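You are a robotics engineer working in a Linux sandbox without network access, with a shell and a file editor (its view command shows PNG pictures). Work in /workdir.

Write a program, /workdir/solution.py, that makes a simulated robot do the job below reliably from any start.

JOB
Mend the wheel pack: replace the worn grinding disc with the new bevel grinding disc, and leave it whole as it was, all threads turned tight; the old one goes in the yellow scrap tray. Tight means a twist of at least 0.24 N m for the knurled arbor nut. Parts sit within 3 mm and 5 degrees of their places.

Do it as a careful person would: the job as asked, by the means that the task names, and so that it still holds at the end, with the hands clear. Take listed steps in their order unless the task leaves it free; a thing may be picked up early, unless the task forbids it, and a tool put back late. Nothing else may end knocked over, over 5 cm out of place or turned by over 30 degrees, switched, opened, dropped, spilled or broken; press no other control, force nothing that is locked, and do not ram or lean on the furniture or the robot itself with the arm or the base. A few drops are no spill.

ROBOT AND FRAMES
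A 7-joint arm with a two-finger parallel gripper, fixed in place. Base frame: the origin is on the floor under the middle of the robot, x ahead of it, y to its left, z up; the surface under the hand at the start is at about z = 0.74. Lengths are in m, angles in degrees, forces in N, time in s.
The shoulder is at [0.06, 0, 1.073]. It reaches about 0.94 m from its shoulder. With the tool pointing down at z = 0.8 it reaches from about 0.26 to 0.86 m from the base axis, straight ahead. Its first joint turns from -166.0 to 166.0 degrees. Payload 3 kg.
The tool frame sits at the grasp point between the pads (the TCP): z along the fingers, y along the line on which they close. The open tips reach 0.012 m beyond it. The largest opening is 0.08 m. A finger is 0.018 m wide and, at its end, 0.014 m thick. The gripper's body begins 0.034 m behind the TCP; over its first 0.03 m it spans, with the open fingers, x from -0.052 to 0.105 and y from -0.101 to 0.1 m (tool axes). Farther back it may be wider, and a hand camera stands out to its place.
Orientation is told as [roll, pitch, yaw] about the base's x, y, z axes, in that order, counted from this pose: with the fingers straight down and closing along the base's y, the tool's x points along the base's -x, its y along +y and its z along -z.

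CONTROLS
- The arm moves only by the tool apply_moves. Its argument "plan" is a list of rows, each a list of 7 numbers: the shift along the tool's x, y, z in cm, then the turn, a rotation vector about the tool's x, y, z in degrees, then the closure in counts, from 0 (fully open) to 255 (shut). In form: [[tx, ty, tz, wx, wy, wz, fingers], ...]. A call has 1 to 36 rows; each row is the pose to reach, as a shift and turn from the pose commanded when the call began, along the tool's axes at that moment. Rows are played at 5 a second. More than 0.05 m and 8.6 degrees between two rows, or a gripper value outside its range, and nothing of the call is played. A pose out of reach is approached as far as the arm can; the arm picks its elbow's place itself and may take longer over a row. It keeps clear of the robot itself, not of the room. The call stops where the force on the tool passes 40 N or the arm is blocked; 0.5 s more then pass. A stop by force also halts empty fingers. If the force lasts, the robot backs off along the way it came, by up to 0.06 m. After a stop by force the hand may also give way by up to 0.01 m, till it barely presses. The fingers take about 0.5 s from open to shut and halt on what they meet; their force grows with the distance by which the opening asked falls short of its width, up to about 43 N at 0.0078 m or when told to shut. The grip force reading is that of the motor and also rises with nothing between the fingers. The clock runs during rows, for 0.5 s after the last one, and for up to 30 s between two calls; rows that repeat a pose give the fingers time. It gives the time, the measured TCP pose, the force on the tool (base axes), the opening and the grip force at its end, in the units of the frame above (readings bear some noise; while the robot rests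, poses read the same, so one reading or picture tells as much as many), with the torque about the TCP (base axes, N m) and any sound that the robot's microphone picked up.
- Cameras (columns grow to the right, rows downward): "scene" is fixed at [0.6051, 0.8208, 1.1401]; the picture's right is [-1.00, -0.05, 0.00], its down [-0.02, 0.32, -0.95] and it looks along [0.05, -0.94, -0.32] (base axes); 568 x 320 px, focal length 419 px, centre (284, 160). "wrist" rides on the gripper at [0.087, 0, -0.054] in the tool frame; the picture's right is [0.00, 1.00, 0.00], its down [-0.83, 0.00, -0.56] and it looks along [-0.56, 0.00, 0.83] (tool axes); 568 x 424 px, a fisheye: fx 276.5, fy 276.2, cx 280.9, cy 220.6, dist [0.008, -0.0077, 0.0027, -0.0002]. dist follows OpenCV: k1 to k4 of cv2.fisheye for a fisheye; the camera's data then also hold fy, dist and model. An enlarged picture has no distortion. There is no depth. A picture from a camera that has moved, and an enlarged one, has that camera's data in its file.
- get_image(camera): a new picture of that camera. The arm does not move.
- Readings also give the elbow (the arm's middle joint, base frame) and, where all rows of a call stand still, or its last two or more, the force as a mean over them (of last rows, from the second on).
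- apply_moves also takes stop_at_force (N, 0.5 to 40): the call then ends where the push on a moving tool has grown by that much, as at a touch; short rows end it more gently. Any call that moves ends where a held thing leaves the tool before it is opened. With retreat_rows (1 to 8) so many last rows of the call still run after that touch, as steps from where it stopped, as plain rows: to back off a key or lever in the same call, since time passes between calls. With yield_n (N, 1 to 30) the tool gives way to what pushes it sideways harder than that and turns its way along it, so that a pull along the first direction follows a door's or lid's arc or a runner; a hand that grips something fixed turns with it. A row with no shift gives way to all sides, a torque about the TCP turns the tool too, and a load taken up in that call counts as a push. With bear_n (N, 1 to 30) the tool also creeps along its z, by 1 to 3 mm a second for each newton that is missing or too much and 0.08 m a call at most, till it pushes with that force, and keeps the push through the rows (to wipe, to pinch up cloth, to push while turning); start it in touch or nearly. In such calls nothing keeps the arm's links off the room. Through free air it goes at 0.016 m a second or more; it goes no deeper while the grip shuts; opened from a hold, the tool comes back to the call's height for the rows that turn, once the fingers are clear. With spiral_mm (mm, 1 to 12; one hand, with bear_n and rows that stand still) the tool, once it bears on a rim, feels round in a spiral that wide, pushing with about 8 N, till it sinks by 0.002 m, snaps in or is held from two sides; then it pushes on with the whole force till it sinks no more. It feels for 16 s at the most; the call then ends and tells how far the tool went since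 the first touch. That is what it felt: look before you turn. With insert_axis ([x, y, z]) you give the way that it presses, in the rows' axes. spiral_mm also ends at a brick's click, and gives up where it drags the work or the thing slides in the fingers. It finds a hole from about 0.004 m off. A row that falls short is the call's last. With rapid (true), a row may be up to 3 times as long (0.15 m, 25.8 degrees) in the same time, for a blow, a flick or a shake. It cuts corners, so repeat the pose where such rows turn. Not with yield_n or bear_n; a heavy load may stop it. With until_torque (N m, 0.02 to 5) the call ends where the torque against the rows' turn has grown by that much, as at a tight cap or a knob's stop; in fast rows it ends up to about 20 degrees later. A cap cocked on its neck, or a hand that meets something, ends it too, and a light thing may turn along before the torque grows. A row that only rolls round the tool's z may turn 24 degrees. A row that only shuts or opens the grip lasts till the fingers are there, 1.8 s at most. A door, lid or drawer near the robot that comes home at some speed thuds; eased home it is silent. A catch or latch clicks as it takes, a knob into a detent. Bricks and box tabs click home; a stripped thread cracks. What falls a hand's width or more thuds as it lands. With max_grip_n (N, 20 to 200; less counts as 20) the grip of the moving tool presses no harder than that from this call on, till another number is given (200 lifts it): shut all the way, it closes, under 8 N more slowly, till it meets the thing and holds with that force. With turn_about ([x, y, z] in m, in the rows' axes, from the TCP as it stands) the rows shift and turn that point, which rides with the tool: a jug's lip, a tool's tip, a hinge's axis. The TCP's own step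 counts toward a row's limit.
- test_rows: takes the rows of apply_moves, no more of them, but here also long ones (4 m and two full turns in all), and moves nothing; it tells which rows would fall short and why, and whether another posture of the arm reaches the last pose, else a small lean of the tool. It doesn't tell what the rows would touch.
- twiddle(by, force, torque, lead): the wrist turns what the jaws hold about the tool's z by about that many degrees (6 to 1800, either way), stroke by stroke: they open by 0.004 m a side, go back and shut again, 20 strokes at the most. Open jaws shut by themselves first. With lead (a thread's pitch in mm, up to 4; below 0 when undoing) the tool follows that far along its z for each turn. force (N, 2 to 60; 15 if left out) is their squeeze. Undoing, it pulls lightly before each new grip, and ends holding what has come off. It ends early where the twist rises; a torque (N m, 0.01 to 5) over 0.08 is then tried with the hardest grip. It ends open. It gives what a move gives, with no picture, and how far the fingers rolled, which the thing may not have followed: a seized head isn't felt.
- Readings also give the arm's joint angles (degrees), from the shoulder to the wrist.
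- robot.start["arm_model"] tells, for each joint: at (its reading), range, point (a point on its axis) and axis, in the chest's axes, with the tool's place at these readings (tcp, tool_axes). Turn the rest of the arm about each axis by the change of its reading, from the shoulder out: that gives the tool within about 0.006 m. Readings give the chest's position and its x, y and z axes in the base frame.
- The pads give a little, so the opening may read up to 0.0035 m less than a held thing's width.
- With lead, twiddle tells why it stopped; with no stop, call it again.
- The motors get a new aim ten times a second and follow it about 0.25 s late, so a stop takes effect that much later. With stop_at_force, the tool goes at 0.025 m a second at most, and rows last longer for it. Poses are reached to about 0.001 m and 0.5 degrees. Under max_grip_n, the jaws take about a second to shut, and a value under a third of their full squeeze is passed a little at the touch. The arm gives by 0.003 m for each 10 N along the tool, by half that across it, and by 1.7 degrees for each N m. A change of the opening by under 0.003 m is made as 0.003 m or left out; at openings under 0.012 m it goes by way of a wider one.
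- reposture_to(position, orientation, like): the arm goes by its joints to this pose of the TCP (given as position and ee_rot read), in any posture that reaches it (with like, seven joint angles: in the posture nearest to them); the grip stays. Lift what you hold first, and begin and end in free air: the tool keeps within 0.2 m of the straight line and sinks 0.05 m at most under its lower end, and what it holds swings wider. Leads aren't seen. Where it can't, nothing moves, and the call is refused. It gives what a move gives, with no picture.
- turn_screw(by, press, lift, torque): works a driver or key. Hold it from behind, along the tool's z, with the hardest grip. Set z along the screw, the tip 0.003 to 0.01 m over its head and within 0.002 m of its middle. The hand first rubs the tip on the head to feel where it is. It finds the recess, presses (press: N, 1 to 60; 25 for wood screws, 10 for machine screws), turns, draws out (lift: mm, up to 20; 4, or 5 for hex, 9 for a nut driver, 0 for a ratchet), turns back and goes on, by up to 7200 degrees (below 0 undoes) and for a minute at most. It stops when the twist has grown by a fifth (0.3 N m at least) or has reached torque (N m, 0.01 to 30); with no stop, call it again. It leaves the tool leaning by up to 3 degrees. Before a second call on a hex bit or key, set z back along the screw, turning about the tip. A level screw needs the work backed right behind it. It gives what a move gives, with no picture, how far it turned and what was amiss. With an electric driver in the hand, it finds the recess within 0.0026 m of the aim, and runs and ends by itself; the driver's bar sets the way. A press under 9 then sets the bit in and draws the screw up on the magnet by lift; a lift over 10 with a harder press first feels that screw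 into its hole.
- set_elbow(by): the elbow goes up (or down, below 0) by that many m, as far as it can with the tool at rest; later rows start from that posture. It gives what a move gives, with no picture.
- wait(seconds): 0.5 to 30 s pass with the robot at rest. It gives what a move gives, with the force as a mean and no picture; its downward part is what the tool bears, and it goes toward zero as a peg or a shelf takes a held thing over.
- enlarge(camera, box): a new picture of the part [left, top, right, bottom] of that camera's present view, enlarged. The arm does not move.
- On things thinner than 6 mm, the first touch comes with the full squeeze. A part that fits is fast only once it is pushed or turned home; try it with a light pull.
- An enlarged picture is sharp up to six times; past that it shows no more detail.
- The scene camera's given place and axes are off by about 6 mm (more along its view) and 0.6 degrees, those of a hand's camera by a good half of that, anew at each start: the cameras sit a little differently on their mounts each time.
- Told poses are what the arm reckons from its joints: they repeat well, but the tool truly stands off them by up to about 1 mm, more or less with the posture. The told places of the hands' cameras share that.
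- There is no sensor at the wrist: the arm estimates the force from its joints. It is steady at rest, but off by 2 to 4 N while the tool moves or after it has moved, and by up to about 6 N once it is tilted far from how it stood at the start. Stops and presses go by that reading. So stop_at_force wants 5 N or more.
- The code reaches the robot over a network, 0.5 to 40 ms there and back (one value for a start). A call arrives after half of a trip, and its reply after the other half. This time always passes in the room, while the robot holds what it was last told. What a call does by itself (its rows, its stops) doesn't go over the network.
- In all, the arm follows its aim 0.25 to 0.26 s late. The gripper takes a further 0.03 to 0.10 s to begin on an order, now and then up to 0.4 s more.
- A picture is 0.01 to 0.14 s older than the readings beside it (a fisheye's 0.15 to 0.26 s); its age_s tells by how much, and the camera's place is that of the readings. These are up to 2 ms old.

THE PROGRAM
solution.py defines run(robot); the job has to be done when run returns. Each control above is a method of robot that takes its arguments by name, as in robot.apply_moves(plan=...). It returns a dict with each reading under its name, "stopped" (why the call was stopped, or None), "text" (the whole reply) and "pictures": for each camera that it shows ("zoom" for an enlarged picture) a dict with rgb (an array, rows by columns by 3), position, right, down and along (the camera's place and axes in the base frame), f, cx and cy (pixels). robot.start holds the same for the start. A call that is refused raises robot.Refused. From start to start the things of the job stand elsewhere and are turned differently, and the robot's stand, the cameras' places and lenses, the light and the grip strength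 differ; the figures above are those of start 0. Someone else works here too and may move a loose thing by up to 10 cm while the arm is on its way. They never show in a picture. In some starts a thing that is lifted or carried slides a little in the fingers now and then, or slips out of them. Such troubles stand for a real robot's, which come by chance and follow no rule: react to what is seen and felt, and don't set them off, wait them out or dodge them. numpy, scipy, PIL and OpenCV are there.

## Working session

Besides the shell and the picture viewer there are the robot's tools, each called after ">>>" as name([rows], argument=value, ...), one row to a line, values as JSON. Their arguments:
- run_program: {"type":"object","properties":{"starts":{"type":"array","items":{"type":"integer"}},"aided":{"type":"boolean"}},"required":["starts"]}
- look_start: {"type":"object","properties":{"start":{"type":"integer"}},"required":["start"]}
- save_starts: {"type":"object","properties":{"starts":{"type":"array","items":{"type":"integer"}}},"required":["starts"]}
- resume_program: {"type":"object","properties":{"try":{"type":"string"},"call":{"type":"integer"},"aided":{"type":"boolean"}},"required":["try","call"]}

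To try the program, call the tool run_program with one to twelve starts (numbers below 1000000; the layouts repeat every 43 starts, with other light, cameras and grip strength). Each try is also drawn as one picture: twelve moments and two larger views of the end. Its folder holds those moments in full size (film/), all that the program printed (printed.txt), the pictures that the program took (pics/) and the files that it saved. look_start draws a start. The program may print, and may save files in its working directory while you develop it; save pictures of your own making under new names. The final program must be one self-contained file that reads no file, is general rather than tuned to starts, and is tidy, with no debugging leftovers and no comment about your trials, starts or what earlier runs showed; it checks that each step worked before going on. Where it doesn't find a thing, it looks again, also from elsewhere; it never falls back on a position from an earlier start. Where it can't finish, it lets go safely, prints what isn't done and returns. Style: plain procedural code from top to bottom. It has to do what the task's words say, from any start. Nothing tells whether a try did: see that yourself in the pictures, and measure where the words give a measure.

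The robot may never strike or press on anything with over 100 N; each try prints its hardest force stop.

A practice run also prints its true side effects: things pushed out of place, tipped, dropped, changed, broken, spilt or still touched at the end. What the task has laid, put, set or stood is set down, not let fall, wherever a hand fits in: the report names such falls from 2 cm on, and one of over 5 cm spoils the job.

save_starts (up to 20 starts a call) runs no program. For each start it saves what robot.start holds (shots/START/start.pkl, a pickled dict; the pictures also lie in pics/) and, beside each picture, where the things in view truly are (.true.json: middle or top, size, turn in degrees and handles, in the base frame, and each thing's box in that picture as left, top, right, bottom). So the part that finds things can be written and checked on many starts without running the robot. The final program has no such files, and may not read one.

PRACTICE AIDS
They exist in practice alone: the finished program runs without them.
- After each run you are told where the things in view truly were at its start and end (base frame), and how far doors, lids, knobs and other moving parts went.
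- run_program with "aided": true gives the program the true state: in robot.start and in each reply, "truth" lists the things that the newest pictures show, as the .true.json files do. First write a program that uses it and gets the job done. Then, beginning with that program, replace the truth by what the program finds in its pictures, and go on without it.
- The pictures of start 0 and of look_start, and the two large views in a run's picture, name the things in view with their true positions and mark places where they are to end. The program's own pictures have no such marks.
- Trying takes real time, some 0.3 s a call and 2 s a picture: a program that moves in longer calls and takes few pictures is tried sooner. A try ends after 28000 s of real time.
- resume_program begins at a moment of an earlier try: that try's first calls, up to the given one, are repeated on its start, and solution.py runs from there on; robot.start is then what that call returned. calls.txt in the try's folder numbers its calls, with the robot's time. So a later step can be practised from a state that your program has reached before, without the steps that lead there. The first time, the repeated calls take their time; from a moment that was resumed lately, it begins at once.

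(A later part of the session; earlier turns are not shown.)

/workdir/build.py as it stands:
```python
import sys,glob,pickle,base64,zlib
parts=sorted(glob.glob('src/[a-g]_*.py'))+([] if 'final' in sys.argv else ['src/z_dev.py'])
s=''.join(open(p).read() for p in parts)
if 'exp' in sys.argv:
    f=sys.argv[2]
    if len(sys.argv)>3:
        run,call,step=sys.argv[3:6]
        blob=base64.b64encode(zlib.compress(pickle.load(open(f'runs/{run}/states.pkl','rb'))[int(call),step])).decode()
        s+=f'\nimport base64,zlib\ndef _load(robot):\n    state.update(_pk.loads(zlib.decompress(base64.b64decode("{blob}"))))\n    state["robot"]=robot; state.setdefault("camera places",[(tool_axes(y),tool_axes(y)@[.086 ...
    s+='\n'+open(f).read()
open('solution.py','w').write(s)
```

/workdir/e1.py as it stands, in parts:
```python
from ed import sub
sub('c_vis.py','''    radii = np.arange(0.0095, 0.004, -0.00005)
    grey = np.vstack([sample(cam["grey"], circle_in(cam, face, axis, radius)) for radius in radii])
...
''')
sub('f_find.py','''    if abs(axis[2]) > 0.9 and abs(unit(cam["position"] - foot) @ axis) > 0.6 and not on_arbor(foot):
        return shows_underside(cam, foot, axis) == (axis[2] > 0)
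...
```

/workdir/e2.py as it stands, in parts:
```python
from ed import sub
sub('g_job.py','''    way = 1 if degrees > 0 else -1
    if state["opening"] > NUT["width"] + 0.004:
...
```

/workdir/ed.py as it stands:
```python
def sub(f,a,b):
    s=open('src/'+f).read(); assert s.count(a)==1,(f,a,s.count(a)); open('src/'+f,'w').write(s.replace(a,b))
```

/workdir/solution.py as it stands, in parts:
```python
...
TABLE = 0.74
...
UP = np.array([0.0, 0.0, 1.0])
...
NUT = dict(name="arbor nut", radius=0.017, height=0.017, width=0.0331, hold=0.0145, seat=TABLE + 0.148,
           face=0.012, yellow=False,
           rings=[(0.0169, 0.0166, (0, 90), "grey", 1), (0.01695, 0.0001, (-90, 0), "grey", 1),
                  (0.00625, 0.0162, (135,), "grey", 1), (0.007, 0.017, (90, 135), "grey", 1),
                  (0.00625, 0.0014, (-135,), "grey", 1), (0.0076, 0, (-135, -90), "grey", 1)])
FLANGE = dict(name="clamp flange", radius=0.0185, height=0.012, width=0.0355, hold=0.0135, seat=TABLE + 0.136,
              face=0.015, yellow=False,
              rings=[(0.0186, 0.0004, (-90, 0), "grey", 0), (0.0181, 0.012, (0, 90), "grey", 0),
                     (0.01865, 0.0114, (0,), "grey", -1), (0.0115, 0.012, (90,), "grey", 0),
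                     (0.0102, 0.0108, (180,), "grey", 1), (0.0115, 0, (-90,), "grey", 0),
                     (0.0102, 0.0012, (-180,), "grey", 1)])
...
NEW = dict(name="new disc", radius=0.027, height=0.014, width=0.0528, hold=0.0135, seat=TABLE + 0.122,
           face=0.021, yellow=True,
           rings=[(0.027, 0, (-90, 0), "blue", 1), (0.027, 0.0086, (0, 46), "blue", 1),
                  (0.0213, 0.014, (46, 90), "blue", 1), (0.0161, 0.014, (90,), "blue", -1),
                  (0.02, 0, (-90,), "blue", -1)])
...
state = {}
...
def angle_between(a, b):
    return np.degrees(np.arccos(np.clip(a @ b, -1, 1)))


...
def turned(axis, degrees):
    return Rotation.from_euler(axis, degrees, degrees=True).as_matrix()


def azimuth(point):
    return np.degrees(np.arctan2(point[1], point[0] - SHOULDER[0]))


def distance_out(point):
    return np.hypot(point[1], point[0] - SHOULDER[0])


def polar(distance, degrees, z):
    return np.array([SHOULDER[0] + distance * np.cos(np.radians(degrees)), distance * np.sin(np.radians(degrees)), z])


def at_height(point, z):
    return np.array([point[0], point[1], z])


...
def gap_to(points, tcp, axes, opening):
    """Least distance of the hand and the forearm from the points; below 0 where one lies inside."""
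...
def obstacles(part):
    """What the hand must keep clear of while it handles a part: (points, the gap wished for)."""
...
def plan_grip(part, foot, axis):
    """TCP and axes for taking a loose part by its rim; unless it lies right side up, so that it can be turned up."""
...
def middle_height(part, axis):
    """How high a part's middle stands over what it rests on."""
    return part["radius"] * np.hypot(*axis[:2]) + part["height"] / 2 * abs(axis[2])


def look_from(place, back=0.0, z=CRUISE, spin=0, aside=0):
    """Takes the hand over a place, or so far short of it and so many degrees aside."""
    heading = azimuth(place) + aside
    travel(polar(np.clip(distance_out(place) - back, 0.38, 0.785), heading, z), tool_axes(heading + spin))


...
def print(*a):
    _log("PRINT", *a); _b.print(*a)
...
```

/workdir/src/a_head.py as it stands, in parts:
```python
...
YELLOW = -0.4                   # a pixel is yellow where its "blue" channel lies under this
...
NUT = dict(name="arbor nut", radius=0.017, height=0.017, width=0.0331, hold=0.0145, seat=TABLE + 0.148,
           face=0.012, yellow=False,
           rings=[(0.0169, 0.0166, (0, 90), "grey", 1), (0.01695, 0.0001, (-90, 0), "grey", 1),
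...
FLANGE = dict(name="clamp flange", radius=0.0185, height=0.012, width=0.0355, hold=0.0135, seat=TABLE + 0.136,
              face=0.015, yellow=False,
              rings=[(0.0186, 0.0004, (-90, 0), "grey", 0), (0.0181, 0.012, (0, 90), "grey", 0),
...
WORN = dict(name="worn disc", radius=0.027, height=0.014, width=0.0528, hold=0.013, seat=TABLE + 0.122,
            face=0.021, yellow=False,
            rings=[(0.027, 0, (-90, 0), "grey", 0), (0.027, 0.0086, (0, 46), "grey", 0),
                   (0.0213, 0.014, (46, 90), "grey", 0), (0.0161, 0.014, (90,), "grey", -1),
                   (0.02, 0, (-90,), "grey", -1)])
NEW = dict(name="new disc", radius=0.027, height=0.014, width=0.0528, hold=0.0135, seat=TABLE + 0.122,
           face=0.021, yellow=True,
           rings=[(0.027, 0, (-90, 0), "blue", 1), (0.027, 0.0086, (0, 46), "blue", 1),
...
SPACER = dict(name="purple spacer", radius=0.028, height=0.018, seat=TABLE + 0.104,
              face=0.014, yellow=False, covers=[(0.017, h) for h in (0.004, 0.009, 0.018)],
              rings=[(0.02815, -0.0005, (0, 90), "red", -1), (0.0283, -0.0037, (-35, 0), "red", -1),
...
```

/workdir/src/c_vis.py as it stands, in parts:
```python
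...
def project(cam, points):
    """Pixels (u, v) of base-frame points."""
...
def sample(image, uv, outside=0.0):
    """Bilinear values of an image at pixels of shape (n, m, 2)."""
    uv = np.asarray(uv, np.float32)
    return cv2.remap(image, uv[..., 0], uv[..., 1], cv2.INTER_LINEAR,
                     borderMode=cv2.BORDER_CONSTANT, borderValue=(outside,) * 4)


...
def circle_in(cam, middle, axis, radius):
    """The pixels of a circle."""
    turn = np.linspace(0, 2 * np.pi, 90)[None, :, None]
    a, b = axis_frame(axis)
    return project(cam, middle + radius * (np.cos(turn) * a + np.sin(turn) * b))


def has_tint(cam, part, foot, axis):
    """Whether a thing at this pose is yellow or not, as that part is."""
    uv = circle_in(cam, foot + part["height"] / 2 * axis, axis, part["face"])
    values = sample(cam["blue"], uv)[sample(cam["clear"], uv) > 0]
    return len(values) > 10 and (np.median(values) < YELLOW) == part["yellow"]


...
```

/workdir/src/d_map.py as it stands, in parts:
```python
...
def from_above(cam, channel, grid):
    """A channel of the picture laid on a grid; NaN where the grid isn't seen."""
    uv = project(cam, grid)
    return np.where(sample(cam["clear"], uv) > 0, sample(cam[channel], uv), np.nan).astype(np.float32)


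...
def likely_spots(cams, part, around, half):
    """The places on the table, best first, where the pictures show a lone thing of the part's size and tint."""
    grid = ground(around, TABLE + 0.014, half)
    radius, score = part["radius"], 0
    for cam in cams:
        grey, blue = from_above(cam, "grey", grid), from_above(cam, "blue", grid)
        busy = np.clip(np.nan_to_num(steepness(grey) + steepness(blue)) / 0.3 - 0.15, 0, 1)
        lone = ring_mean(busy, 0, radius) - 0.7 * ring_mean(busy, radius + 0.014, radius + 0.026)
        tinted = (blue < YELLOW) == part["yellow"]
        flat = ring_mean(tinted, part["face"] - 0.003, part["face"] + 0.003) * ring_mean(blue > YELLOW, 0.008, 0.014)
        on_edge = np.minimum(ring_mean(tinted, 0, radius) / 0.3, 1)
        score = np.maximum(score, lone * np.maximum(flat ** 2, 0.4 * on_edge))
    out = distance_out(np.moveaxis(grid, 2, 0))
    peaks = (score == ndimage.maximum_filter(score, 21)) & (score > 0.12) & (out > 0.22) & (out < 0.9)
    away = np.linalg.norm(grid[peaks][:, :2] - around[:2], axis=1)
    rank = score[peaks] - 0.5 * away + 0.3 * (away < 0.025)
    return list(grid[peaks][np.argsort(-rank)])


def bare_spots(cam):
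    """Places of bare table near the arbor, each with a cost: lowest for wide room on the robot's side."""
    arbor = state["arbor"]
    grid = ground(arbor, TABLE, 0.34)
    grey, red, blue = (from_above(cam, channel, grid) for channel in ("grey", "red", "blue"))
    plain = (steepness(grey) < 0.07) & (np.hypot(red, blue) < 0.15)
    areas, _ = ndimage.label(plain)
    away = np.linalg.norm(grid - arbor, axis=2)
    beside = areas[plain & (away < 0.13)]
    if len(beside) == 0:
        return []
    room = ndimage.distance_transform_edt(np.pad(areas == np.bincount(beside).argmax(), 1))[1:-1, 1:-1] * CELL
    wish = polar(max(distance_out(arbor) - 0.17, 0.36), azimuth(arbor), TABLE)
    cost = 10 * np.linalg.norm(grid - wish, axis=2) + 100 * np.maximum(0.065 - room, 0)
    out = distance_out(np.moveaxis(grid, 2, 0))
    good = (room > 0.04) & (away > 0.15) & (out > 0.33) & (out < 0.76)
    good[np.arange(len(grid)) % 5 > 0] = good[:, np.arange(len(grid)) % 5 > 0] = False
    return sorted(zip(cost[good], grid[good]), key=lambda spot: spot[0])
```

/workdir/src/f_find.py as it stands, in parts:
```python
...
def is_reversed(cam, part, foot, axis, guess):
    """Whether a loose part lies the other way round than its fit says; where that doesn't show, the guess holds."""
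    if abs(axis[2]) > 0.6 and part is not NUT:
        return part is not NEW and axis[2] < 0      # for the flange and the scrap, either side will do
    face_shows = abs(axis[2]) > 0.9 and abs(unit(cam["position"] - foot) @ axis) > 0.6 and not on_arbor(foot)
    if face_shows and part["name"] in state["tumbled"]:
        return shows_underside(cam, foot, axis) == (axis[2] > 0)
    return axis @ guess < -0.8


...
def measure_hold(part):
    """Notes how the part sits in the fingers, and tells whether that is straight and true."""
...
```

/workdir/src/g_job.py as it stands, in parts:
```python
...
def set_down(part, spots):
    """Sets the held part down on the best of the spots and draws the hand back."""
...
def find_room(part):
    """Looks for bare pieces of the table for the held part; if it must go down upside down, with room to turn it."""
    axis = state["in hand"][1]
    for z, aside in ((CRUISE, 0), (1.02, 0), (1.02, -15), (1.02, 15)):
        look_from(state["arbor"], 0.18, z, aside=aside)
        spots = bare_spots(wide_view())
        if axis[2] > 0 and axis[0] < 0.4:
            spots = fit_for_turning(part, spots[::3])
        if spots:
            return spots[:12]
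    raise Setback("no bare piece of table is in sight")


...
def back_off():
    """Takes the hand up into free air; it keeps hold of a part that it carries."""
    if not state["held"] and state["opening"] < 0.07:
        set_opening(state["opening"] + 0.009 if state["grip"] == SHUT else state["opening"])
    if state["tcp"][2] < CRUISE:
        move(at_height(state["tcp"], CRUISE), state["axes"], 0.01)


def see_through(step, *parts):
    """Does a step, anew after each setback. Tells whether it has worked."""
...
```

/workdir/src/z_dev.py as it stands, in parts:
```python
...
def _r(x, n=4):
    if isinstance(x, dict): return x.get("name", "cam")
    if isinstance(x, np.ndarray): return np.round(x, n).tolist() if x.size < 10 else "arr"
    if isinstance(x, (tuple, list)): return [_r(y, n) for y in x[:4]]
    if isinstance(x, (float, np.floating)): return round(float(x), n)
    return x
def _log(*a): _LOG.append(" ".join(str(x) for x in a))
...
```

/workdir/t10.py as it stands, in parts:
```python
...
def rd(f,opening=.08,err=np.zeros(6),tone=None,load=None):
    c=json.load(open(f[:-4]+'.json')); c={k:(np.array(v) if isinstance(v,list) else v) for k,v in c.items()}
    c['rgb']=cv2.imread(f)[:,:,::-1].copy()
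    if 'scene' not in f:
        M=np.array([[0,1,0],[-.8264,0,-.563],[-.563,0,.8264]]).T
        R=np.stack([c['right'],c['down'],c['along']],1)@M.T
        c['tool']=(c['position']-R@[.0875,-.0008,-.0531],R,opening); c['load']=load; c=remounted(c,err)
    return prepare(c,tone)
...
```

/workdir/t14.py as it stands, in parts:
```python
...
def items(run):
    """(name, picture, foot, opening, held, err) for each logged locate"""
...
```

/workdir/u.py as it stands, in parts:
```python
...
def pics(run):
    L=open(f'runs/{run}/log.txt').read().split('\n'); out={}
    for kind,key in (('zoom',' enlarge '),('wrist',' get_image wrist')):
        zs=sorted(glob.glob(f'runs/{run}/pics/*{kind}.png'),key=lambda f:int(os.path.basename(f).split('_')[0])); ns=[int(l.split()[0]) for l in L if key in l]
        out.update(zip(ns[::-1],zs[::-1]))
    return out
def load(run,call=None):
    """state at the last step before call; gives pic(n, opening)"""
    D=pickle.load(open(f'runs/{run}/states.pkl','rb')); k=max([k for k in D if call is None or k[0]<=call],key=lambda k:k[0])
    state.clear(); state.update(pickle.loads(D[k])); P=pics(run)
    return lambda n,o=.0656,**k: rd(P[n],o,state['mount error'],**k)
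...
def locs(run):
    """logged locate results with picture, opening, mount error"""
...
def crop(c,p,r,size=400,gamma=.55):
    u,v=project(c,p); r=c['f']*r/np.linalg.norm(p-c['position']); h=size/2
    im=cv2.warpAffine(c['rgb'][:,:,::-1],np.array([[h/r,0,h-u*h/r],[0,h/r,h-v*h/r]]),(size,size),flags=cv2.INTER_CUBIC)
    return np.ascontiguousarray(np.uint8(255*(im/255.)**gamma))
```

View /workdir/v/a.png

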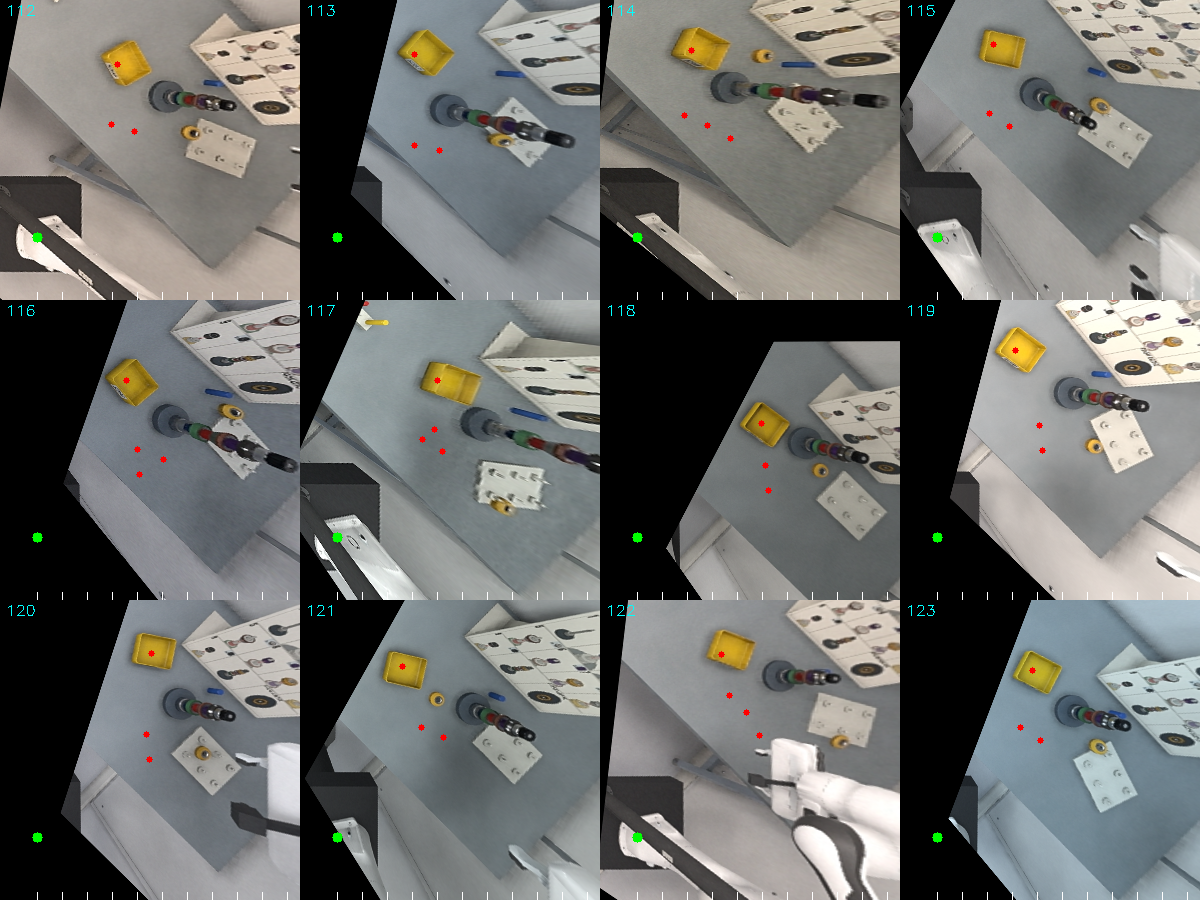

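```bash
cd /workdir && python - <<'EOF'
from ed import sub
sub('d_map.py','''    wish = polar(max(distance_out(arbor) - 0.17, 0.36), azimuth(arbor), TABLE)
    cost = 10 * np.linalg.norm(grid - wish, axis=2) + 100 * np.maximum(0.065 - room, 0)
''','''    wish = polar(max(distance_out(arbor) - 0.13, 0.36), azimuth(arbor), TABLE)
    cost = 10 * np.linalg.norm(grid - wish, axis=2) + 15 * (away - 0.125) + 100 * np.maximum(0.06 - room, 0)
''')
sub('d_map.py','(away > 0.15) &','(away > 0.125) &')
sub('d_map.py','lowest for wide room on the robot\'s side."""','lowest for wide room far from the table\'s edge."""')
sub('g_job.py','look_from(state["arbor"], 0.18, z, aside=aside)','look_from(state["arbor"], 0.14, z, aside=aside)')
EOF
python build.py; cat > t33.py <<'EOF'
exec(open('u.py').read())
load('045_start112',169); globals()['within_reach']=lambda *a:True
import solution; solution.within_reach=lambda *a:True
A=state['arbor']; h=azimuth(A)
for part in (NUT,FLANGE,NEW):
  for name,axis in (('up',UP),('down',-UP),('edge_rad',None),('edge_tan',None)):
    print(part['name'],name)
    for r,z in ((.04,.756),(.05,.756),(.062+part['radius'],.74),(.075+part['radius'],.74),(.12,.74)):
        s=''
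        for a in range(0,360,45):
            d=turned('z',h+180+a)@np.array([1.,0,0]); p=at_height(A+r*d,z)
            ax=axis if axis is not None else d if name=='edge_rad' else np.cross(UP,d)
            foot=p+middle_height(part,ax)*UP-part['height']/2*ax
            try: t,x=plan_grip(part,foot,ax); s+=' %3d/%-4d'%(angle_between(x[:,2],-UP),1000*min(gap_to(q,t,x,part['width']+.013) for q,_ in obstacles(part)))
            except Setback: s+='   --    '
        print('  r=%.3f'%r,s)
EOF
head -5 t10.py; time python t33.py
```

```text
import sys,glob,json,pickle,time,numpy as np,cv2
exec(''.join(open(p).read() for p in sorted(glob.glob('src/[a-g]_*.py'))))
np.set_printoptions(precision=4,suppress=True,linewidth=200)
def rd(f,opening=.08,err=np.zeros(6),tone=None,load=None):
    c=json.load(open(f[:-4]+'.json')); c={k:(np.array(v) if isinstance(v,list) else v) for k,v in c.items()}
Still running in the background as job /tmp/bash_jobs.1000/e4f3056d7b93 (pid 7814).
```

```bash
cat /tmp/bash_jobs.1000/e4f3056d7b93/stdout | tail -70
```

```text
import sys,glob,json,pickle,time,numpy as np,cv2
exec(''.join(open(p).read() for p in sorted(glob.glob('src/[a-g]_*.py'))))
np.set_printoptions(precision=4,suppress=True,linewidth=200)
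def rd(f,opening=.08,err=np.zeros(6),tone=None,load=None):
    c=json.load(open(f[:-4]+'.json')); c={k:(np.array(v) if isinstance(v,list) else v) for k,v in c.items()}
```

```bash
cat /tmp/bash_jobs.1000/e4f3056d7b93/stdout | tail -72
```

```text
arbor nut up
  r=0.040    --      29/-3    29/-4     --       --       --       --       --    
  r=0.050   29/0     29/1     29/2     29/0      --       --      29/0     29/0   
  r=0.079   15/10    15/10    15/9      4/3      0/0      --      15/3     15/10  
  r=0.092    0/12     0/12     0/11     0/12     4/0      4/4      0/11     0/11  
  r=0.120    0/39     0/20     0/16     4/9      --       4/13     0/1      0/20  
arbor nut down
  r=0.040    --      32/-1    32/-1    32/-3     --       --       --      32/-2  
  r=0.050   32/1     32/2     32/2     32/2      --       --       --      32/2   
  r=0.079   15/10    33/0     15/9      0/-1     0/0      --      15/3     15/10  
  r=0.092   32/0     32/16     0/11     0/12     --       0/0      0/11     0/11  
  r=0.120   32/16    32/16     0/16    15/0      --      15/2     15/2      0/20  
arbor nut edge_rad
  r=0.040    --      32/-1    33/-1     --       --       --      45/-6     --    
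  r=0.050   32/6     32/6     33/5      --       --       --      45/0     32/6   
  r=0.079   20/11    20/11    20/10     0/0      0/0      --       0/0     20/11  
  r=0.092   20/23    20/23    20/10     0/13     --       0/13     0/13    20/12  
  r=0.120    0/41    20/26    20/19     --       --       --       0/-5    20/12  
arbor nut edge_tan
  r=0.040    --       --       --       --       --       --       --       --    
  r=0.050    --       --       --       --       --       --       --       --    
  r=0.079    --       --       --       --       --       --       --       --    
  r=0.092    --       --       --       --       --       --       --       --    
  r=0.120    --      45/-7     --       --       --       --       --       --    
clamp flange up
  r=0.040    --      29/-4    29/-4     --       --       --       --       --    
  r=0.050   29/1     29/1     29/1     29/0      --       --       --      29/1   
  r=0.081    0/0      0/0      0/0      0/0      0/0      --       0/0      0/0   
  r=0.093    0/13     0/13     0/13     0/12     4/0      0/0      0/13     0/13  
  r=0.120    0/29     0/20     0/16     4/8      --       4/13    20/3      0/19  
clamp flange down
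  r=0.040    --      32/-1    32/-1    32/-4     --       --       --      32/-2  
  r=0.050   32/0     32/1     32/1     32/0      --       --       --      32/1   
  r=0.081   15/12    32/1     15/10     0/0      0/0      --      15/4     15/10  
  r=0.093   32/0     32/6      0/13     0/12     --       0/0      0/13     0/13  
  r=0.120   32/3     32/11     0/16    15/0      --      15/2     15/2      0/19  
clamp flange edge_rad
  r=0.040   32/0     32/0     33/0      --       --       --      45/-4    32/0   
  r=0.050   32/7     32/7     33/4      --       --       --      45/1     45/1   
  r=0.081   20/15    20/15    20/11     0/4      0/4      --       0/4     20/13  
  r=0.093    0/17    20/26    20/12     0/17     --       0/13     0/17    20/13  
  r=0.120    0/27    20/27    20/22     --       --       --       0/-4    20/13  
clamp flange edge_tan
  r=0.040    --       --       --       --       --       --       --       --    
  r=0.050    --       --       --       --       --       --       --       --    
  r=0.081    --       --       --       --       --       --       --       --    
  r=0.093    --       --       --       --       --       --       --       --    
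  r=0.120    --      45/-6     --       --       --       --       --       --    
new disc up
  r=0.040    --      29/-4    29/-4     --       --       --       --       --    
  r=0.050   29/1     29/1     29/1     29/0      --       --       --      29/1   
  r=0.089    0/9      0/9      0/8      0/9      4/-1     4/1      0/8      0/8   
  r=0.102    0/22     0/20     0/20     0/13     4/0      0/8      0/12     0/19  
  r=0.120    0/30     0/20     0/16     4/8      --       4/13     0/1      0/16  
new disc down
  r=0.040    --      32/-1    32/-1    32/-4     --       --       --      32/-2  
  r=0.050   32/0     32/1     32/1     32/0      --       --       --      32/1   
  r=0.089    0/9     32/6      0/8      0/9      --       --       0/8      0/8   
  r=0.102   32/2     32/6      0/20     0/13     --       0/8      0/12     0/19  
  r=0.120   32/3     32/11     0/16    15/0      --      15/2      0/1      0/16  
new disc edge_rad
  r=0.040    --      32/0     33/0      --       --       --      45/-5    32/0   
  r=0.050   32/7     32/7     33/7      --       --       --      45/0     45/0   
  r=0.089   20/26    20/26    20/20     0/12     --       0/12     0/12    20/22  
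  r=0.102    0/25    20/36    20/23     0/25     --       0/16     0/11    20/21  
  r=0.120    0/32    20/36    33/5      --       --       --       0/1     20/18  
new disc edge_tan
  r=0.040    --       --       --       --       --       --       --       --    
  r=0.050    --       --       --       --       --       --       --       --    
  r=0.089    --       --       --       --       --       --       --       --    
  r=0.102    --       --       --       --       --       --       --       --    
  r=0.120    --      45/-6     --       --       --       --       --       --    
```

```bash
cd /workdir && python - <<'EOF'
from ed import sub
sub('d_map.py','max(distance_out(arbor) - 0.13, 0.36)','max(distance_out(arbor) - 0.14, 0.36)')
sub('d_map.py','15 * (away - 0.125)','15 * (away - 0.14)')
sub('d_map.py','(away > 0.125) &','(away > 0.14) &')
EOF
cat > x8.py <<'EOF'
def put(part,spot,tag):
    if not see_through(fetch,part): return False
    if not measure_hold(part): see_through(lay_aside,part); see_through(fetch,part)
    try: set_down(part,[(0,spot)])
    except Setback as e: print("PUTFAIL",tag,e); see_through(lay_aside,part); return True
    back_off(); _log("PUT",tag,_r(spot))
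    state["tumbled"].add(part["name"])
    state["places"][part["name"]]=at_height(spot,TABLE)+(.04,-.04,0); state["lies"][part["name"]]=UP
    n=state["robot"].n; ok=see_through(lay_aside,part); print("CASE",part["name"],tag,ok,state["robot"].n-n)
    return ok
def _run(robot):
    _load(robot)
    A=state["arbor"]; h=azimuth(A); d=lambda a,r,z: at_height(A+r*turned("z",h+180+a)[:,0],z)
    mid,turn=state["tray"]; pegs=state["things"]["board"][0].mean(0)
    S={"base":d(45,.05,.756),"beside":d(-30,.065+PART["radius"],.74),"tray":mid+turn@(.04,.0,0),
       "outside":at_height(mid+turn@(0,-.064-PART["radius"],0),.74),"board":pegs,"base2":d(-20,.052,.756)}
    for tag in CASES:
        if not put(PART,S[tag],tag): return
PART=NUT; CASES=["beside","outside","board","base","tray"]
EOF
python build.py exp x8.py 045_start112 169 screw_on && python -c "import solution" && echo ok
```

```text
ok
```

>>> resume_program(try="045_start112", call=169)

```text
start 112: the program ran to its end; ended at 1024 s after 499 calls; force stops 0; side effects: none; picture: runs/046_start112/film.png
truly, at the start (base frame, m): grinding arbor middle [0.486, 0.563, 0.822], turned -2.0 degrees; flat grinding disc middle [0.486, 0.563, 0.804], turned -2.0 degrees; red spacer middle [0.486, 0.563, 0.817], turned -2.0 degrees; conical grinding disc middle [0.486, 0.563, 0.834], turned -2.0 degrees; bevel grinding disc middle [0.579, 0.422, 0.752], turned 153.0 degrees; clamp flange middle [0.486, 0.563, 0.882], turned -2.0 degrees; knurled arbor nut middle [0.486, 0.563, 0.896], turned -2.0 degrees; worn grinding disc middle [0.486, 0.563, 0.869], turned -2.0 degrees; yellow scrap tray top [0.32, 0.695, 0.744], turned -60.0 degrees; scrap tray middle [0.32, 0.695, 0.754], turned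 -60.0 degrees
truly, at the end (base frame, m): grinding arbor middle [0.486, 0.564, 0.822], turned -2.0 degrees; blue spacer middle [0.486, 0.564, 0.792], turned -2.0 degrees; flat grinding disc middle [0.486, 0.564, 0.804], turned -2.0 degrees; red spacer middle [0.486, 0.564, 0.817], turned -2.0 degrees; conical grinding disc middle [0.486, 0.564, 0.834], turned -2.0 degrees; bevel grinding disc middle [0.486, 0.564, 0.869], turned -173.0 degrees; clamp flange middle [0.486, 0.564, 0.882], turned -2.0 degrees; knurled arbor nut middle [0.396, 0.454, 0.748], turned 115.0 degrees; worn grinding disc middle [0.324, 0.69, 0.751], turned 12.0 degrees; yellow scrap tray top [0.32, 0.698, 0.744], turned -61.0 degrees; scrap tray middle [0.32, 0.698, 0.754], turned -61.0 degrees; blue sealing cap middle [0.652, 0.617, 0.758], turned -55.0 degrees; peg board middle [0.7, 0.361, 0.752], turned -21.0 degrees; leaflet middle [0.796, 0.67, 0.873], turned -47.0 degrees
CASE arbor nut beside True 37
Setback: the hand has no room or reach at the arbor nut's place.
CASE arbor nut outside True 81
CASE arbor nut board True 42
CASE arbor nut base True 132
CASE arbor nut tray True 56
sim time 1023.6 calls 668
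```

```bash
cd /workdir && cat > lg3.py <<'EOF'
import sys,re
L=open(f'runs/{sys.argv[1]}/log.txt').read().split('\n'); on=False
for l in L:
    if l.startswith('PUT'): on=True
    if on and re.search(r'PUT|PRINT|likely|locate|plan_|stopped in row \d+: the (held|force on the tool passed)|short',l) and 'test_rows' not in l: print(re.sub(r"array|np\.\w+|'|  > |tint, ",'',l)[:170])
    if 'CASE' in l: on=False
EOF
python lg3.py 046_start112
```

```text
PUT beside [0.4107, 0.5321, 0.74]
likely_spots [[0.405, 0.534, 0.754], [0.483, 0.55, 0.754], [0.501, 0.64, 0.754], [0.547, 0.608, 0.754]] 0.1s
locate (arbor nut, [0.4111, 0.532, 0.7399], tilt 0.5 share 0.76, tint, True) 2.7s
locate (arbor nut, [0.4108, 0.5317, 0.7423], tilt 1.6 share 0.73, tint, True) 2.9s
plan_grip ([0.4109, 0.5319, 0.7557], spin -30 lean 0) 0.5s
locate (arbor nut, [0.4114, 0.5323, 0.7401], tilt 0.8 share 0.91, tint, True) 0.1s
locate (arbor nut, [0.4024, 0.4527, 0.9308], tilt 0.2 share 1.00, tint, True) 0.1s
plan_release ([0.4062, 0.444, 0.7547], spin -0 lean 0) 0.1s
locate (arbor nut, [0.4059, 0.444, 0.7401], tilt 0.8 share 0.97, tint, True) 0.1s
PRINT CASE arbor nut beside True 37
PUT outside [0.3921, 0.7333, 0.74]
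likely_spots [[0.394, 0.725, 0.754], [0.638, 0.615, 0.754], [0.32, 0.695, 0.754], [0.474, 0.559, 0.754]] 0.1s
locate (arbor nut, [0.3888, 0.7318, 0.7401], tilt 1.5 share 0.72, tint, True) 2.8s
locate (arbor nut, [0.643, 0.6253, 0.7664], tilt 87.3 share 0.77, tint, True) 2.9s
locate (arbor nut, [0.6514, 0.6263, 0.7509], tilt 83.6 share 0.35, tint, True) 2.9s
likely_spots [[0.396, 0.729, 0.754], [0.642, 0.611, 0.754], [0.32, 0.693, 0.754], [0.474, 0.555, 0.754]] 0.1s
locate (arbor nut, [0.3888, 0.7322, 0.7387], tilt 1.2 share 0.75, tint, True) 2.7s
locate (arbor nut, [0.6478, 0.6066, 0.7645], tilt 84.7 share 0.47, tint, True) 2.7s
locate (arbor nut, [0.316, 0.7006, 0.7381], tilt 103.2 share 0.51, tint, True) 2.7s
locate (arbor nut, [0.4827, 0.5568, 0.7864], tilt 99.3 share 0.34, tint, True) 2.7s
locate (arbor nut, [0.5575, 0.5987, 0.7659], tilt 149.3 share 0.41, tint, True) 2.7s
locate (arbor nut, [0.5578, 0.5892, 0.7434], tilt 32.5 share 0.42, tint, True) 2.6s
locate (arbor nut, [0.3898, 0.7364, 0.7489], tilt 170.6 share 0.67, tint, True) 2.4s
PRINT Setback: the hand has no room or reach at the arbor nuts place.
likely_spots [[0.396, 0.724, 0.754], [0.636, 0.616, 0.754], [0.554, 0.554, 0.754], [0.48, 0.56, 0.754]] 0.1s
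locate (arbor nut, [0.3911, 0.7339, 0.7347], tilt 6.3 share 0.65, tint, True) 2.8s
locate (arbor nut, [0.6269, 0.61, 0.778], tilt 86.6 share 0.60, tint, True) 2.9s
locate (arbor nut, [0.5391, 0.5379, 0.7579], tilt 91.1 share 0.23, tint, True) 3.0s
locate (arbor nut, [0.48, 0.5705, 0.7758], tilt 86.0 share 0.25, tint, True) 3.0s
locate (arbor nut, [0.34, 0.7103, 0.7562], tilt 92.5 share 0.29, tint, True) 2.9s
locate (arbor nut, [0.6502, 0.6249, 0.7625], tilt 96.7 share 0.27, tint, True) 2.9s
locate (arbor nut, [0.3887, 0.733, 0.7388], tilt 5.5 share 0.69, tint, True) 3.0s
plan_grip ([0.3895, 0.7315, 0.757], spin -30 lean 6) 0.2s
locate (arbor nut, [0.3892, 0.7318, 0.7405], tilt 0.9 share 0.71, tint, True) 0.1s
locate (arbor nut, [0.4034, 0.4516, 0.9263], tilt 5.5 share 0.99, tint, True) 0.1s
plan_release ([0.4047, 0.4435, 0.759], spin -0 lean 4) 0.1s
locate (arbor nut, [0.4051, 0.4443, 0.7399], tilt 0.8 share 0.98, tint, True) 0.1s
PRINT CASE arbor nut outside True 81
PUT board [0.6991, 0.3599, 0.748]
likely_spots [[0.701, 0.352, 0.754], [0.651, 0.6, 0.754], [0.651, 0.65, 0.754], [0.621, 0.346, 0.754]] 0.1s
locate (arbor nut, [0.6991, 0.3602, 0.7648], tilt 178.8 share 0.68, tint, True) 2.6s
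locate (arbor nut, [0.6597, 0.586, 0.7817], tilt 86.7 share 0.63, tint, True) 2.9s
locate (arbor nut, [0.6429, 0.5913, 0.7763], tilt 93.3 share 0.35, tint, True) 3.1s
locate (arbor nut, [0.6051, 0.3478, 0.7632], tilt 88.8 share 0.40, tint, True) 2.9s
locate (arbor nut, [0.644, 0.4443, 0.7327], tilt 22.8 share 0.34, tint, True) 3.0s
locate (arbor nut, [0.7578, 0.2315, 0.7582], tilt 92.1 share 0.41, tint, True) 3.0s
plan_grip ([0.6992, 0.3602, 0.7622], spin -0 lean 0) 0.1s
locate (arbor nut, [0.6998, 0.3598, 0.7481], tilt 0.9 share 0.85, tint, True) 0.1s
locate (arbor nut, [0.4015, 0.4513, 0.9301], tilt 0.1 share 0.99, tint, True) 0.1s
plan_release ([0.3962, 0.454, 0.7549], spin -0 lean 0) 0.1s
locate (arbor nut, [0.396, 0.454, 0.7403], tilt 0.7 share 0.97, tint, True) 0.1s
PRINT CASE arbor nut board True 42
PUT base [0.4931, 0.5145, 0.756]
likely_spots [[0.643, 0.604, 0.754], [0.501, 0.498, 0.754], [0.471, 0.554, 0.754], [0.517, 0.622, 0.754]] 0.1s
locate (arbor nut, [0.6309, 0.6052, 0.779], tilt 87.0 share 0.66, tint, True) 3.0s
locate (arbor nut, [0.4941, 0.5093, 0.7591], tilt 9.0 share 0.80, tint, True) 2.4s
plan_grip ([0.4951, 0.5044, 0.7754], spin 61 lean 29) 8.5s
locate (arbor nut, [0.4948, 0.5104, 0.7568], tilt 7.3 share 0.96, tint, True) 0.1s
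plan_grip ([0.498, 0.503, 0.775], spin 71 lean 40) 0.4s
locate (arbor nut, [0.4947, 0.5104, 0.7568], tilt 7.5 share 0.96, tint, True) 0.2s
plan_release ([0.3751, 0.4652, 0.7642], spin 78 lean 56) 1.4s
likely_spots [[0.382, 0.456, 0.754], [0.482, 0.568, 0.754], [0.554, 0.664, 0.754], [0.452, 0.502, 0.754]] 0.1s
locate (arbor nut, [0.3794, 0.4677, 0.7496], tilt 89.1 share 1.00, tint, True) 0.1s
plan_grip ([0.3874, 0.4591, 0.7545], spin 78 lean 20) 0.0s
locate (arbor nut, [0.3895, 0.4536, 0.7573], tilt 91.6 share 0.71, tint, True) 0.1s
plan_grip ([0.3865, 0.4567, 0.7613], spin 79 lean 33) 0.0s
locate (arbor nut, [0.3903, 0.4528, 0.758], tilt 92.8 share 0.69, tint, True) 0.1s
plan_release ([0.3735, 0.467, 0.7596], spin 76 lean 56) 2.0s
locate (arbor nut, [0.3747, 0.4682, 0.7581], tilt 177.1 share 0.70, tint, True) 0.1s
likely_spots [[0.377, 0.464, 0.754], [0.553, 0.662, 0.754], [0.481, 0.57, 0.754], [0.517, 0.616, 0.754]] 0.1s
locate (arbor nut, [0.3749, 0.466, 0.7437], tilt 4.0 share 0.75, tint, True) 2.8s
plan_grip ([0.3787, 0.4629, 0.7584], spin 80 lean 33) 0.1s
locate (arbor nut, [0.3769, 0.4658, 0.7574], tilt 179.1 share 0.92, tint, True) 0.1s
plan_release ([0.3757, 0.4645, 0.7627], spin 78 lean 56) 1.4s
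likely_spots [[0.38, 0.453, 0.754], [0.482, 0.565, 0.754], [0.554, 0.661, 0.754], [0.32, 0.695, 0.754]] 0.1s
locate (arbor nut, [0.3772, 0.4641, 0.7522], tilt 88.8 share 1.00, tint, True) 0.0s
plan_grip ([0.386, 0.4549, 0.7566], spin 79 lean 33) 0.0s
locate (arbor nut, [0.3885, 0.4514, 0.7569], tilt 91.2 share 0.74, tint, True) 0.1s
plan_release ([0.3733, 0.4671, 0.7598], spin 77 lean 56) 2.2s
locate (arbor nut, [0.3706, 0.4679, 0.7412], tilt 1.7 share 0.70, tint, True) 0.1s
PRINT CASE arbor nut base True 132
PUT tray [0.3019, 0.7282, 0.744]
likely_spots [[0.324, 0.69, 0.754], [0.634, 0.616, 0.754], [0.482, 0.56, 0.754], [0.578, 0.57, 0.754]] 0.1s
locate (arbor nut, [0.3302, 0.6788, 0.7533], tilt 91.2 share 0.30, tint, True) 2.9s
locate (arbor nut, [0.6355, 0.6065, 0.7685], tilt 87.6 share 0.53, tint, True) 3.0s
locate (arbor nut, [0.4885, 0.5571, 0.7784], tilt 101.5 share 0.27, tint, True) 2.9s
locate (arbor nut, [0.5709, 0.576, 0.7606], tilt 93.5 share 0.24, tint, True) 2.9s
locate (arbor nut, [0.5325, 0.5454, 0.7715], tilt 33.9 share 0.33, tint, True) 2.9s
locate (arbor nut, [0.5199, 0.5377, 0.7532], tilt 95.1 share 0.19, tint, True) 2.9s
likely_spots [[0.324, 0.688, 0.754], [0.476, 0.56, 0.754], [0.668, 0.62, 0.754], [0.302, 0.728, 0.754]] 0.1s
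locate (arbor nut, [0.327, 0.6744, 0.7534], tilt 92.1 share 0.31, tint, True) 3.1s
locate (arbor nut, [0.4802, 0.5599, 0.7348], tilt 32.4 share 0.34, tint, True) 2.9s
locate (arbor nut, [0.6465, 0.6133, 0.7489], tilt 29.1 share 0.34, tint, True) 2.8s
locate (arbor nut, [0.3016, 0.7292, 0.7415], tilt 0.7 share 0.88, tint, True) 0.2s
locate (arbor nut, [0.302, 0.7273, 0.7464], tilt 2.1 share 0.84, tint, True) 0.2s
plan_grip ([0.3019, 0.7273, 0.76], spin 50 lean 0) 0.2s
locate (arbor nut, [0.3023, 0.7281, 0.7442], tilt 0.4 share 0.84, tint, True) 0.2s
locate (arbor nut, [0.4014, 0.4521, 0.9315], tilt 0.3 share 1.00, tint, True) 0.1s
plan_release ([0.3962, 0.454, 0.7548], spin -0 lean 0) 0.1s
locate (arbor nut, [0.3961, 0.4537, 0.7401], tilt 0.7 share 0.97, tint, True) 0.1s
PRINT CASE arbor nut tray True 56
```

```bash
cd /workdir && cat > t34.py <<'EOF'
exec(open('u.py').read())
import collections
R=collections.defaultdict(list)
for run in [r[5:] for r in sorted(glob.glob('runs/045_*')+glob.glob('runs/042_*'))]+['046_start112']:
    P=pics(run); W=sorted(n for n in P if 'wrist' in P[n])
    err=None
    if run.startswith('046'): load('045_start112',169); err=state['mount error']
    for i in locs(run):
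        if i['share']<.62 or i['name'] in('purple spacer','new disc'): continue
        w=[n for n in W if n<i['n']]
        if not w: continue
        e=i['err'] if err is None else err
        tone=rd(P[w[-1]],i['o'],e)['tone']; c=rd(i['f'],i['o'],e,tone=tone)
        part={'arbor nut':NUT,'clamp flange':FLANGE,'worn disc':WORN}[i['name']]
        if 10<i['tilt']<170:
            uv=project(c,i['foot'][None,None]+np.random.randn(1,90,3)*.006); key='edge'
        else:
            ax=UP if i['tilt']<90 else -UP; uv=circle_in(c,i['foot']+part['height']/2*ax,ax,part['face']); key='flat'
        ok=sample(c['clear'],uv)>0
        if ok.sum()<10: continue
        r,b=(np.median(sample(c[k],uv)[ok]) for k in('red','blue'))
        R[i['name'],key].append((np.hypot(r,b),r,b,i['share'],run,i['n']))
for k,v in R.items():
    v.sort(reverse=True); print(k,len(v),np.percentile([x[0] for x in v],[50,90,99]).round(2)); 
    for x in v[:6]: print('    %.2f r%.2f b%.2f share %.2f'%x[:4],x[4:])
EOF
timeout 550 python t34.py
```

```text
('arbor nut', 'flat') 464 [0.05 0.07 0.07]
    0.07 r0.00 b0.07 share 0.68 ('046_start112', 383)
    0.07 r0.01 b0.07 share 0.82 ('042_start110', 244)
    0.07 r-0.02 b0.07 share 0.87 ('045_start121', 283)
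    0.07 r0.01 b0.07 share 0.75 ('042_start102', 67)
    0.07 r-0.00 b0.07 share 0.73 ('045_start121', 302)
    0.07 r-0.04 b0.06 share 0.86 ('045_start121', 228)
('clamp flange', 'flat') 209 [0.03 0.04 0.05]
    0.05 r0.04 b-0.02 share 0.95 ('042_start103', 195)
    0.05 r0.04 b-0.03 share 0.96 ('042_start104', 195)
    0.05 r0.04 b-0.02 share 0.93 ('045_start115', 309)
    0.05 r0.04 b-0.02 share 0.94 ('045_start120', 195)
    0.05 r0.04 b-0.01 share 0.88 ('045_start116', 229)
    0.04 r0.04 b-0.01 share 0.94 ('042_start108', 210)
('worn disc', 'flat') 81 [0.08 0.1  0.11]
    0.11 r0.09 b-0.07 share 0.96 ('045_start113', 267)
    0.11 r0.08 b-0.07 share 0.94 ('045_start114', 343)
    0.11 r0.09 b-0.06 share 0.94 ('042_start108', 263)
    0.11 r0.08 b-0.06 share 0.95 ('045_start117', 354)
    0.10 r0.08 b-0.07 share 0.94 ('042_start110', 315)
    0.10 r0.08 b-0.06 share 0.92 ('045_start112', 261)
('arbor nut', 'edge') 73 [0.05 0.48 1.11]
    1.14 r0.24 b-1.11 share 0.68 ('042_start106', 535)
    1.10 r0.24 b-1.07 share 0.66 ('042_start106', 422)
    0.83 r0.29 b-0.78 share 0.67 ('042_start106', 555)
    0.63 r-0.37 b0.50 share 0.66 ('046_start112', 455)
    0.59 r-0.36 b0.47 share 0.73 ('042_start105', 572)
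    0.57 r-0.33 b0.47 share 0.63 ('046_start112', 385)
('worn disc', 'edge') 3 [0.03 0.05 0.05]
    0.05 r-0.04 b0.04 share 0.85 ('045_start123', 111)
    0.03 r0.03 b-0.00 share 0.97 ('045_start123', 121)
    0.02 r-0.01 b0.01 share 0.94 ('045_start123', 106)
```

```bash
cd /workdir && python - <<'EOF'
from ed import sub
import re
s=open('src/a_head.py').read()
s=s.replace('face=0.012, yellow=False','face=0.012, colour="grey"').replace('face=0.015, yellow=False','face=0.015, colour="grey"').replace('face=0.021, yellow=False','face=0.021, colour="grey"').replace('face=0.021, yellow=True','face=0.021, colour="yellow"').replace('face=0.014, yellow=False','face=0.014, colour="purple"')
open('src/a_head.py','w').write(s)
sub('c_vis.py','''def has_tint(cam, part, foot, axis):
    """Whether a thing at this pose is yellow or not, as that part is."""
    uv = circle_in(cam, foot + part["height"] / 2 * axis, axis, part["face"])
    values = sample(cam["blue"], uv)[sample(cam["clear"], uv) > 0]
    return len(values) > 10 and (np.median(values) < YELLOW) == part["yellow"]
''','''def has_colour(part, red, blue):
    """Where the colour ratios are those of the part."""
    return {"grey": np.hypot(red, blue) < 0.25, "yellow": blue < YELLOW, "purple": blue > -0.2}[part["colour"]]


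def has_tint(cam, part, foot, axis):
    """Whether a thing at this pose has the part's colour."""
    uv = circle_in(cam, foot + part["height"] / 2 * axis, axis, part["face"])
    seen = sample(cam["clear"], uv) > 0
    return seen.sum() > 10 and has_colour(part, *(np.median(sample(cam[name], uv)[seen]) for name in ("red", "blue")))
''')
sub('d_map.py','''        grey, blue = from_above(cam, "grey", grid), from_above(cam, "blue", grid)
''','''        grey, red, blue = (from_above(cam, channel, grid) for channel in ("grey", "red", "blue"))
''')
sub('d_map.py','tinted = (blue < YELLOW) == part["yellow"]','tinted = has_colour(part, red, blue)')
EOF
grep -n "yellow\"\]" src/*.py; awk '/PUT base/,/CASE arbor nut base/' runs/046_start112/log.txt | grep -E "enlarge|locate|> sight|measure" | head -16 | cut -c1-150
cat > t35.py <<'EOF'
exec(open('u.py').read())
load('045_start112',169); err=state['mount error']
ims=[]
for i in locs('046_start112'):
    if i['name']=='arbor nut' and np.hypot(i['foot'][0]-.494,i['foot'][1]-.51)<.01:
        c=rd(i['f'],i['o'],err); ims.append(crop(c,i['foot']+.01*UP,.035)); print(i['n'],i['next'])
cv2.imwrite('v/a.png',np.hstack(ims))
v=[]
for run in ('045_start112','045_start113','045_start114','045_start119','042_start102','042_start106'):
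  P=pics(run); W=sorted(n for n in P if 'wrist' in P[n])
  for i in locs(run):
    if i['name']=='purple spacer':
        tone=rd(P[[n for n in W if n<i['n']][-1]],i['o'],i['err'])['tone']; c=rd(i['f'],i['o'],i['err'],tone=tone)
        uv=circle_in(c,i['foot']+.009*UP,UP,.014); print(run,np.median(sample(c['blue'],uv)[sample(c['clear'],uv)>0]).round(2))
EOF
python t35.py
```

```text
    455 enlarge wrist [256, 240, 328, 312]
  > locate ('arbor nut', [0.6309, 0.6052, 0.779], 'tilt 87.0 share 0.66', 'tint', True) 3.0s
  > sight [0.68, -0.73, 0.05] 3.0s
    457 enlarge wrist [283, 99, 367, 183]
  > locate ('arbor nut', [0.4941, 0.5093, 0.7591], 'tilt 9.0 share 0.80', 'tint', True) 2.4s
  > sight [0.01, -0.16, 0.99] 2.5s
    463 enlarge wrist [218, 157, 346, 285]
  > locate ('arbor nut', [0.4948, 0.5104, 0.7568], 'tilt 7.3 share 0.96', 'tint', True) 0.1s
  > sight [-0.01, 0.13, -0.99] 0.1s
    470 enlarge wrist [220, 154, 346, 280]
  > locate ('arbor nut', [0.4947, 0.5104, 0.7568], 'tilt 7.5 share 0.96', 'tint', True) 0.2s
  > sight [-0.02, 0.13, -0.99] 0.2s
  > measure_hold ([-3.9, -0.0, 4.7], [31.4, 0.3], False) 0.0s
    493 enlarge wrist [229, 98, 317, 186]
  > locate ('arbor nut', [0.3794, 0.4677, 0.7496], 'tilt 89.1 share 1.00', 'tint', True) 0.1s
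  > sight [0.68, -0.73, 0.01] 0.1s
457 > sight [0.01, -0.16, 0.99] 2.5s
463 > sight [-0.01, 0.13, -0.99] 0.1s
470 > sight [-0.02, 0.13, -0.99] 0.2s
045_start112 0.57
045_start113 0.5
045_start114 0.46
045_start119 0.54
042_start106 0.51
```

View /workdir/v/a.png

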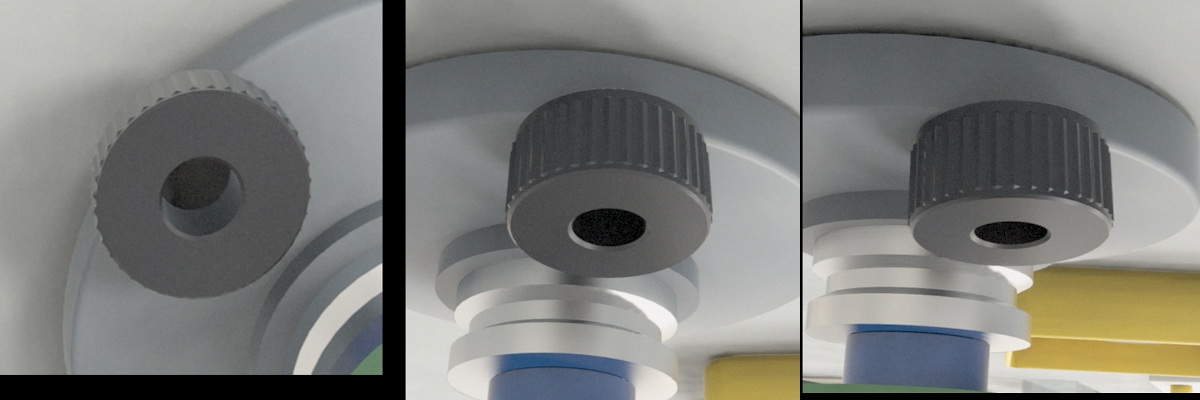

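```bash
cd /workdir && python - <<'EOF'
from ed import sub
sub('c_vis.py','"purple": blue > -0.2','"purple": blue > 0.15')
sub('f_find.py','foot) @ axis) > 0.6 and not','foot) @ axis) > 0.72 and not')
EOF
sed -i 's/state.setdefault("tumbled",set());/state.setdefault("tumbled",set()); state["held"]=None;/' build.py
python - <<'EOF'
s=open('/workdir/x8.py').read()
s=s[:s.index('    S={')]+'''    for part,cases in PLAN:
        R=part["radius"]
        S={"base":d(30,.032+R,.756),"beside":d(-30,.065+R,.74),"tray":mid+turn@(.064-R,.054-R,0),"wall":mid+turn@(0,-.06,.024),
           "outside":at_height(mid+turn@(0,-.064-R,0),.74),"board":pegs+(.01,.01,0),"base2":d(-20,.034+R,.756)}
        for tag in cases:
            if not put(part,S[tag],tag): return
PLAN=[(NEW,["base","beside","tray"]),(FLANGE,["base","board","tray","beside"])]
'''
open('/workdir/x8.py','w').write(s)
EOF
python build.py exp x8.py 045_start112 85 scrap && python -c "import solution" && echo ok
```

```text
ok
```

>>> resume_program(try="045_start112", call=85)

```text
start 112: the program ran to its end; ended at 730 s after 405 calls; force stops 0; side effects: none; picture: runs/047_start112/film.png
truly, at the start (base frame, m): grinding arbor middle [0.486, 0.563, 0.822], turned -2.0 degrees; flat grinding disc middle [0.486, 0.563, 0.804], turned -2.0 degrees; red spacer middle [0.486, 0.563, 0.817], turned -2.0 degrees; conical grinding disc middle [0.486, 0.563, 0.834], turned -2.0 degrees; bevel grinding disc middle [0.579, 0.422, 0.752], turned 153.0 degrees; clamp flange middle [0.486, 0.563, 0.882], turned -2.0 degrees; knurled arbor nut middle [0.486, 0.563, 0.896], turned -2.0 degrees; worn grinding disc middle [0.486, 0.563, 0.869], turned -2.0 degrees; yellow scrap tray top [0.32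, 0.695, 0.744], turned -60.0 degrees; scrap tray middle [0.32, 0.695, 0.754], turned -60.0 degrees
truly, at the end (base frame, m): grinding arbor middle [0.486, 0.563, 0.822], turned -2.0 degrees; flat grinding disc middle [0.486, 0.564, 0.804], turned -2.0 degrees; conical grinding disc middle [0.486, 0.564, 0.834], turned -2.0 degrees; bevel grinding disc middle [0.497, 0.424, 0.747], turned -163.0 degrees; clamp flange middle [0.347, 0.504, 0.746], turned 119.0 degrees; knurled arbor nut middle [0.386, 0.424, 0.748], turned 37.0 degrees; worn grinding disc middle [0.486, 0.564, 0.869], turned -2.0 degrees; yellow scrap tray top [0.32, 0.695, 0.744], turned -60.0 degrees; scrap tray middle [0.32, 0.695, 0.754], turned -60.0 degrees; blue sealing cap middle [0.652, 0.617, 0.758], turned -55.0 degrees; peg board middle [0.7, 0.361, 0.752], turned -21.0 degrees
CASE new disc base True 30
CASE new disc beside True 37
PUTFAIL tray the new disc met something on its way down
CASE clamp flange base True 32
CASE clamp flange board True 30
PUTFAIL tray the clamp flange met something on its way down
CASE clamp flange beside True 38
sim time 730.1 calls 490
```

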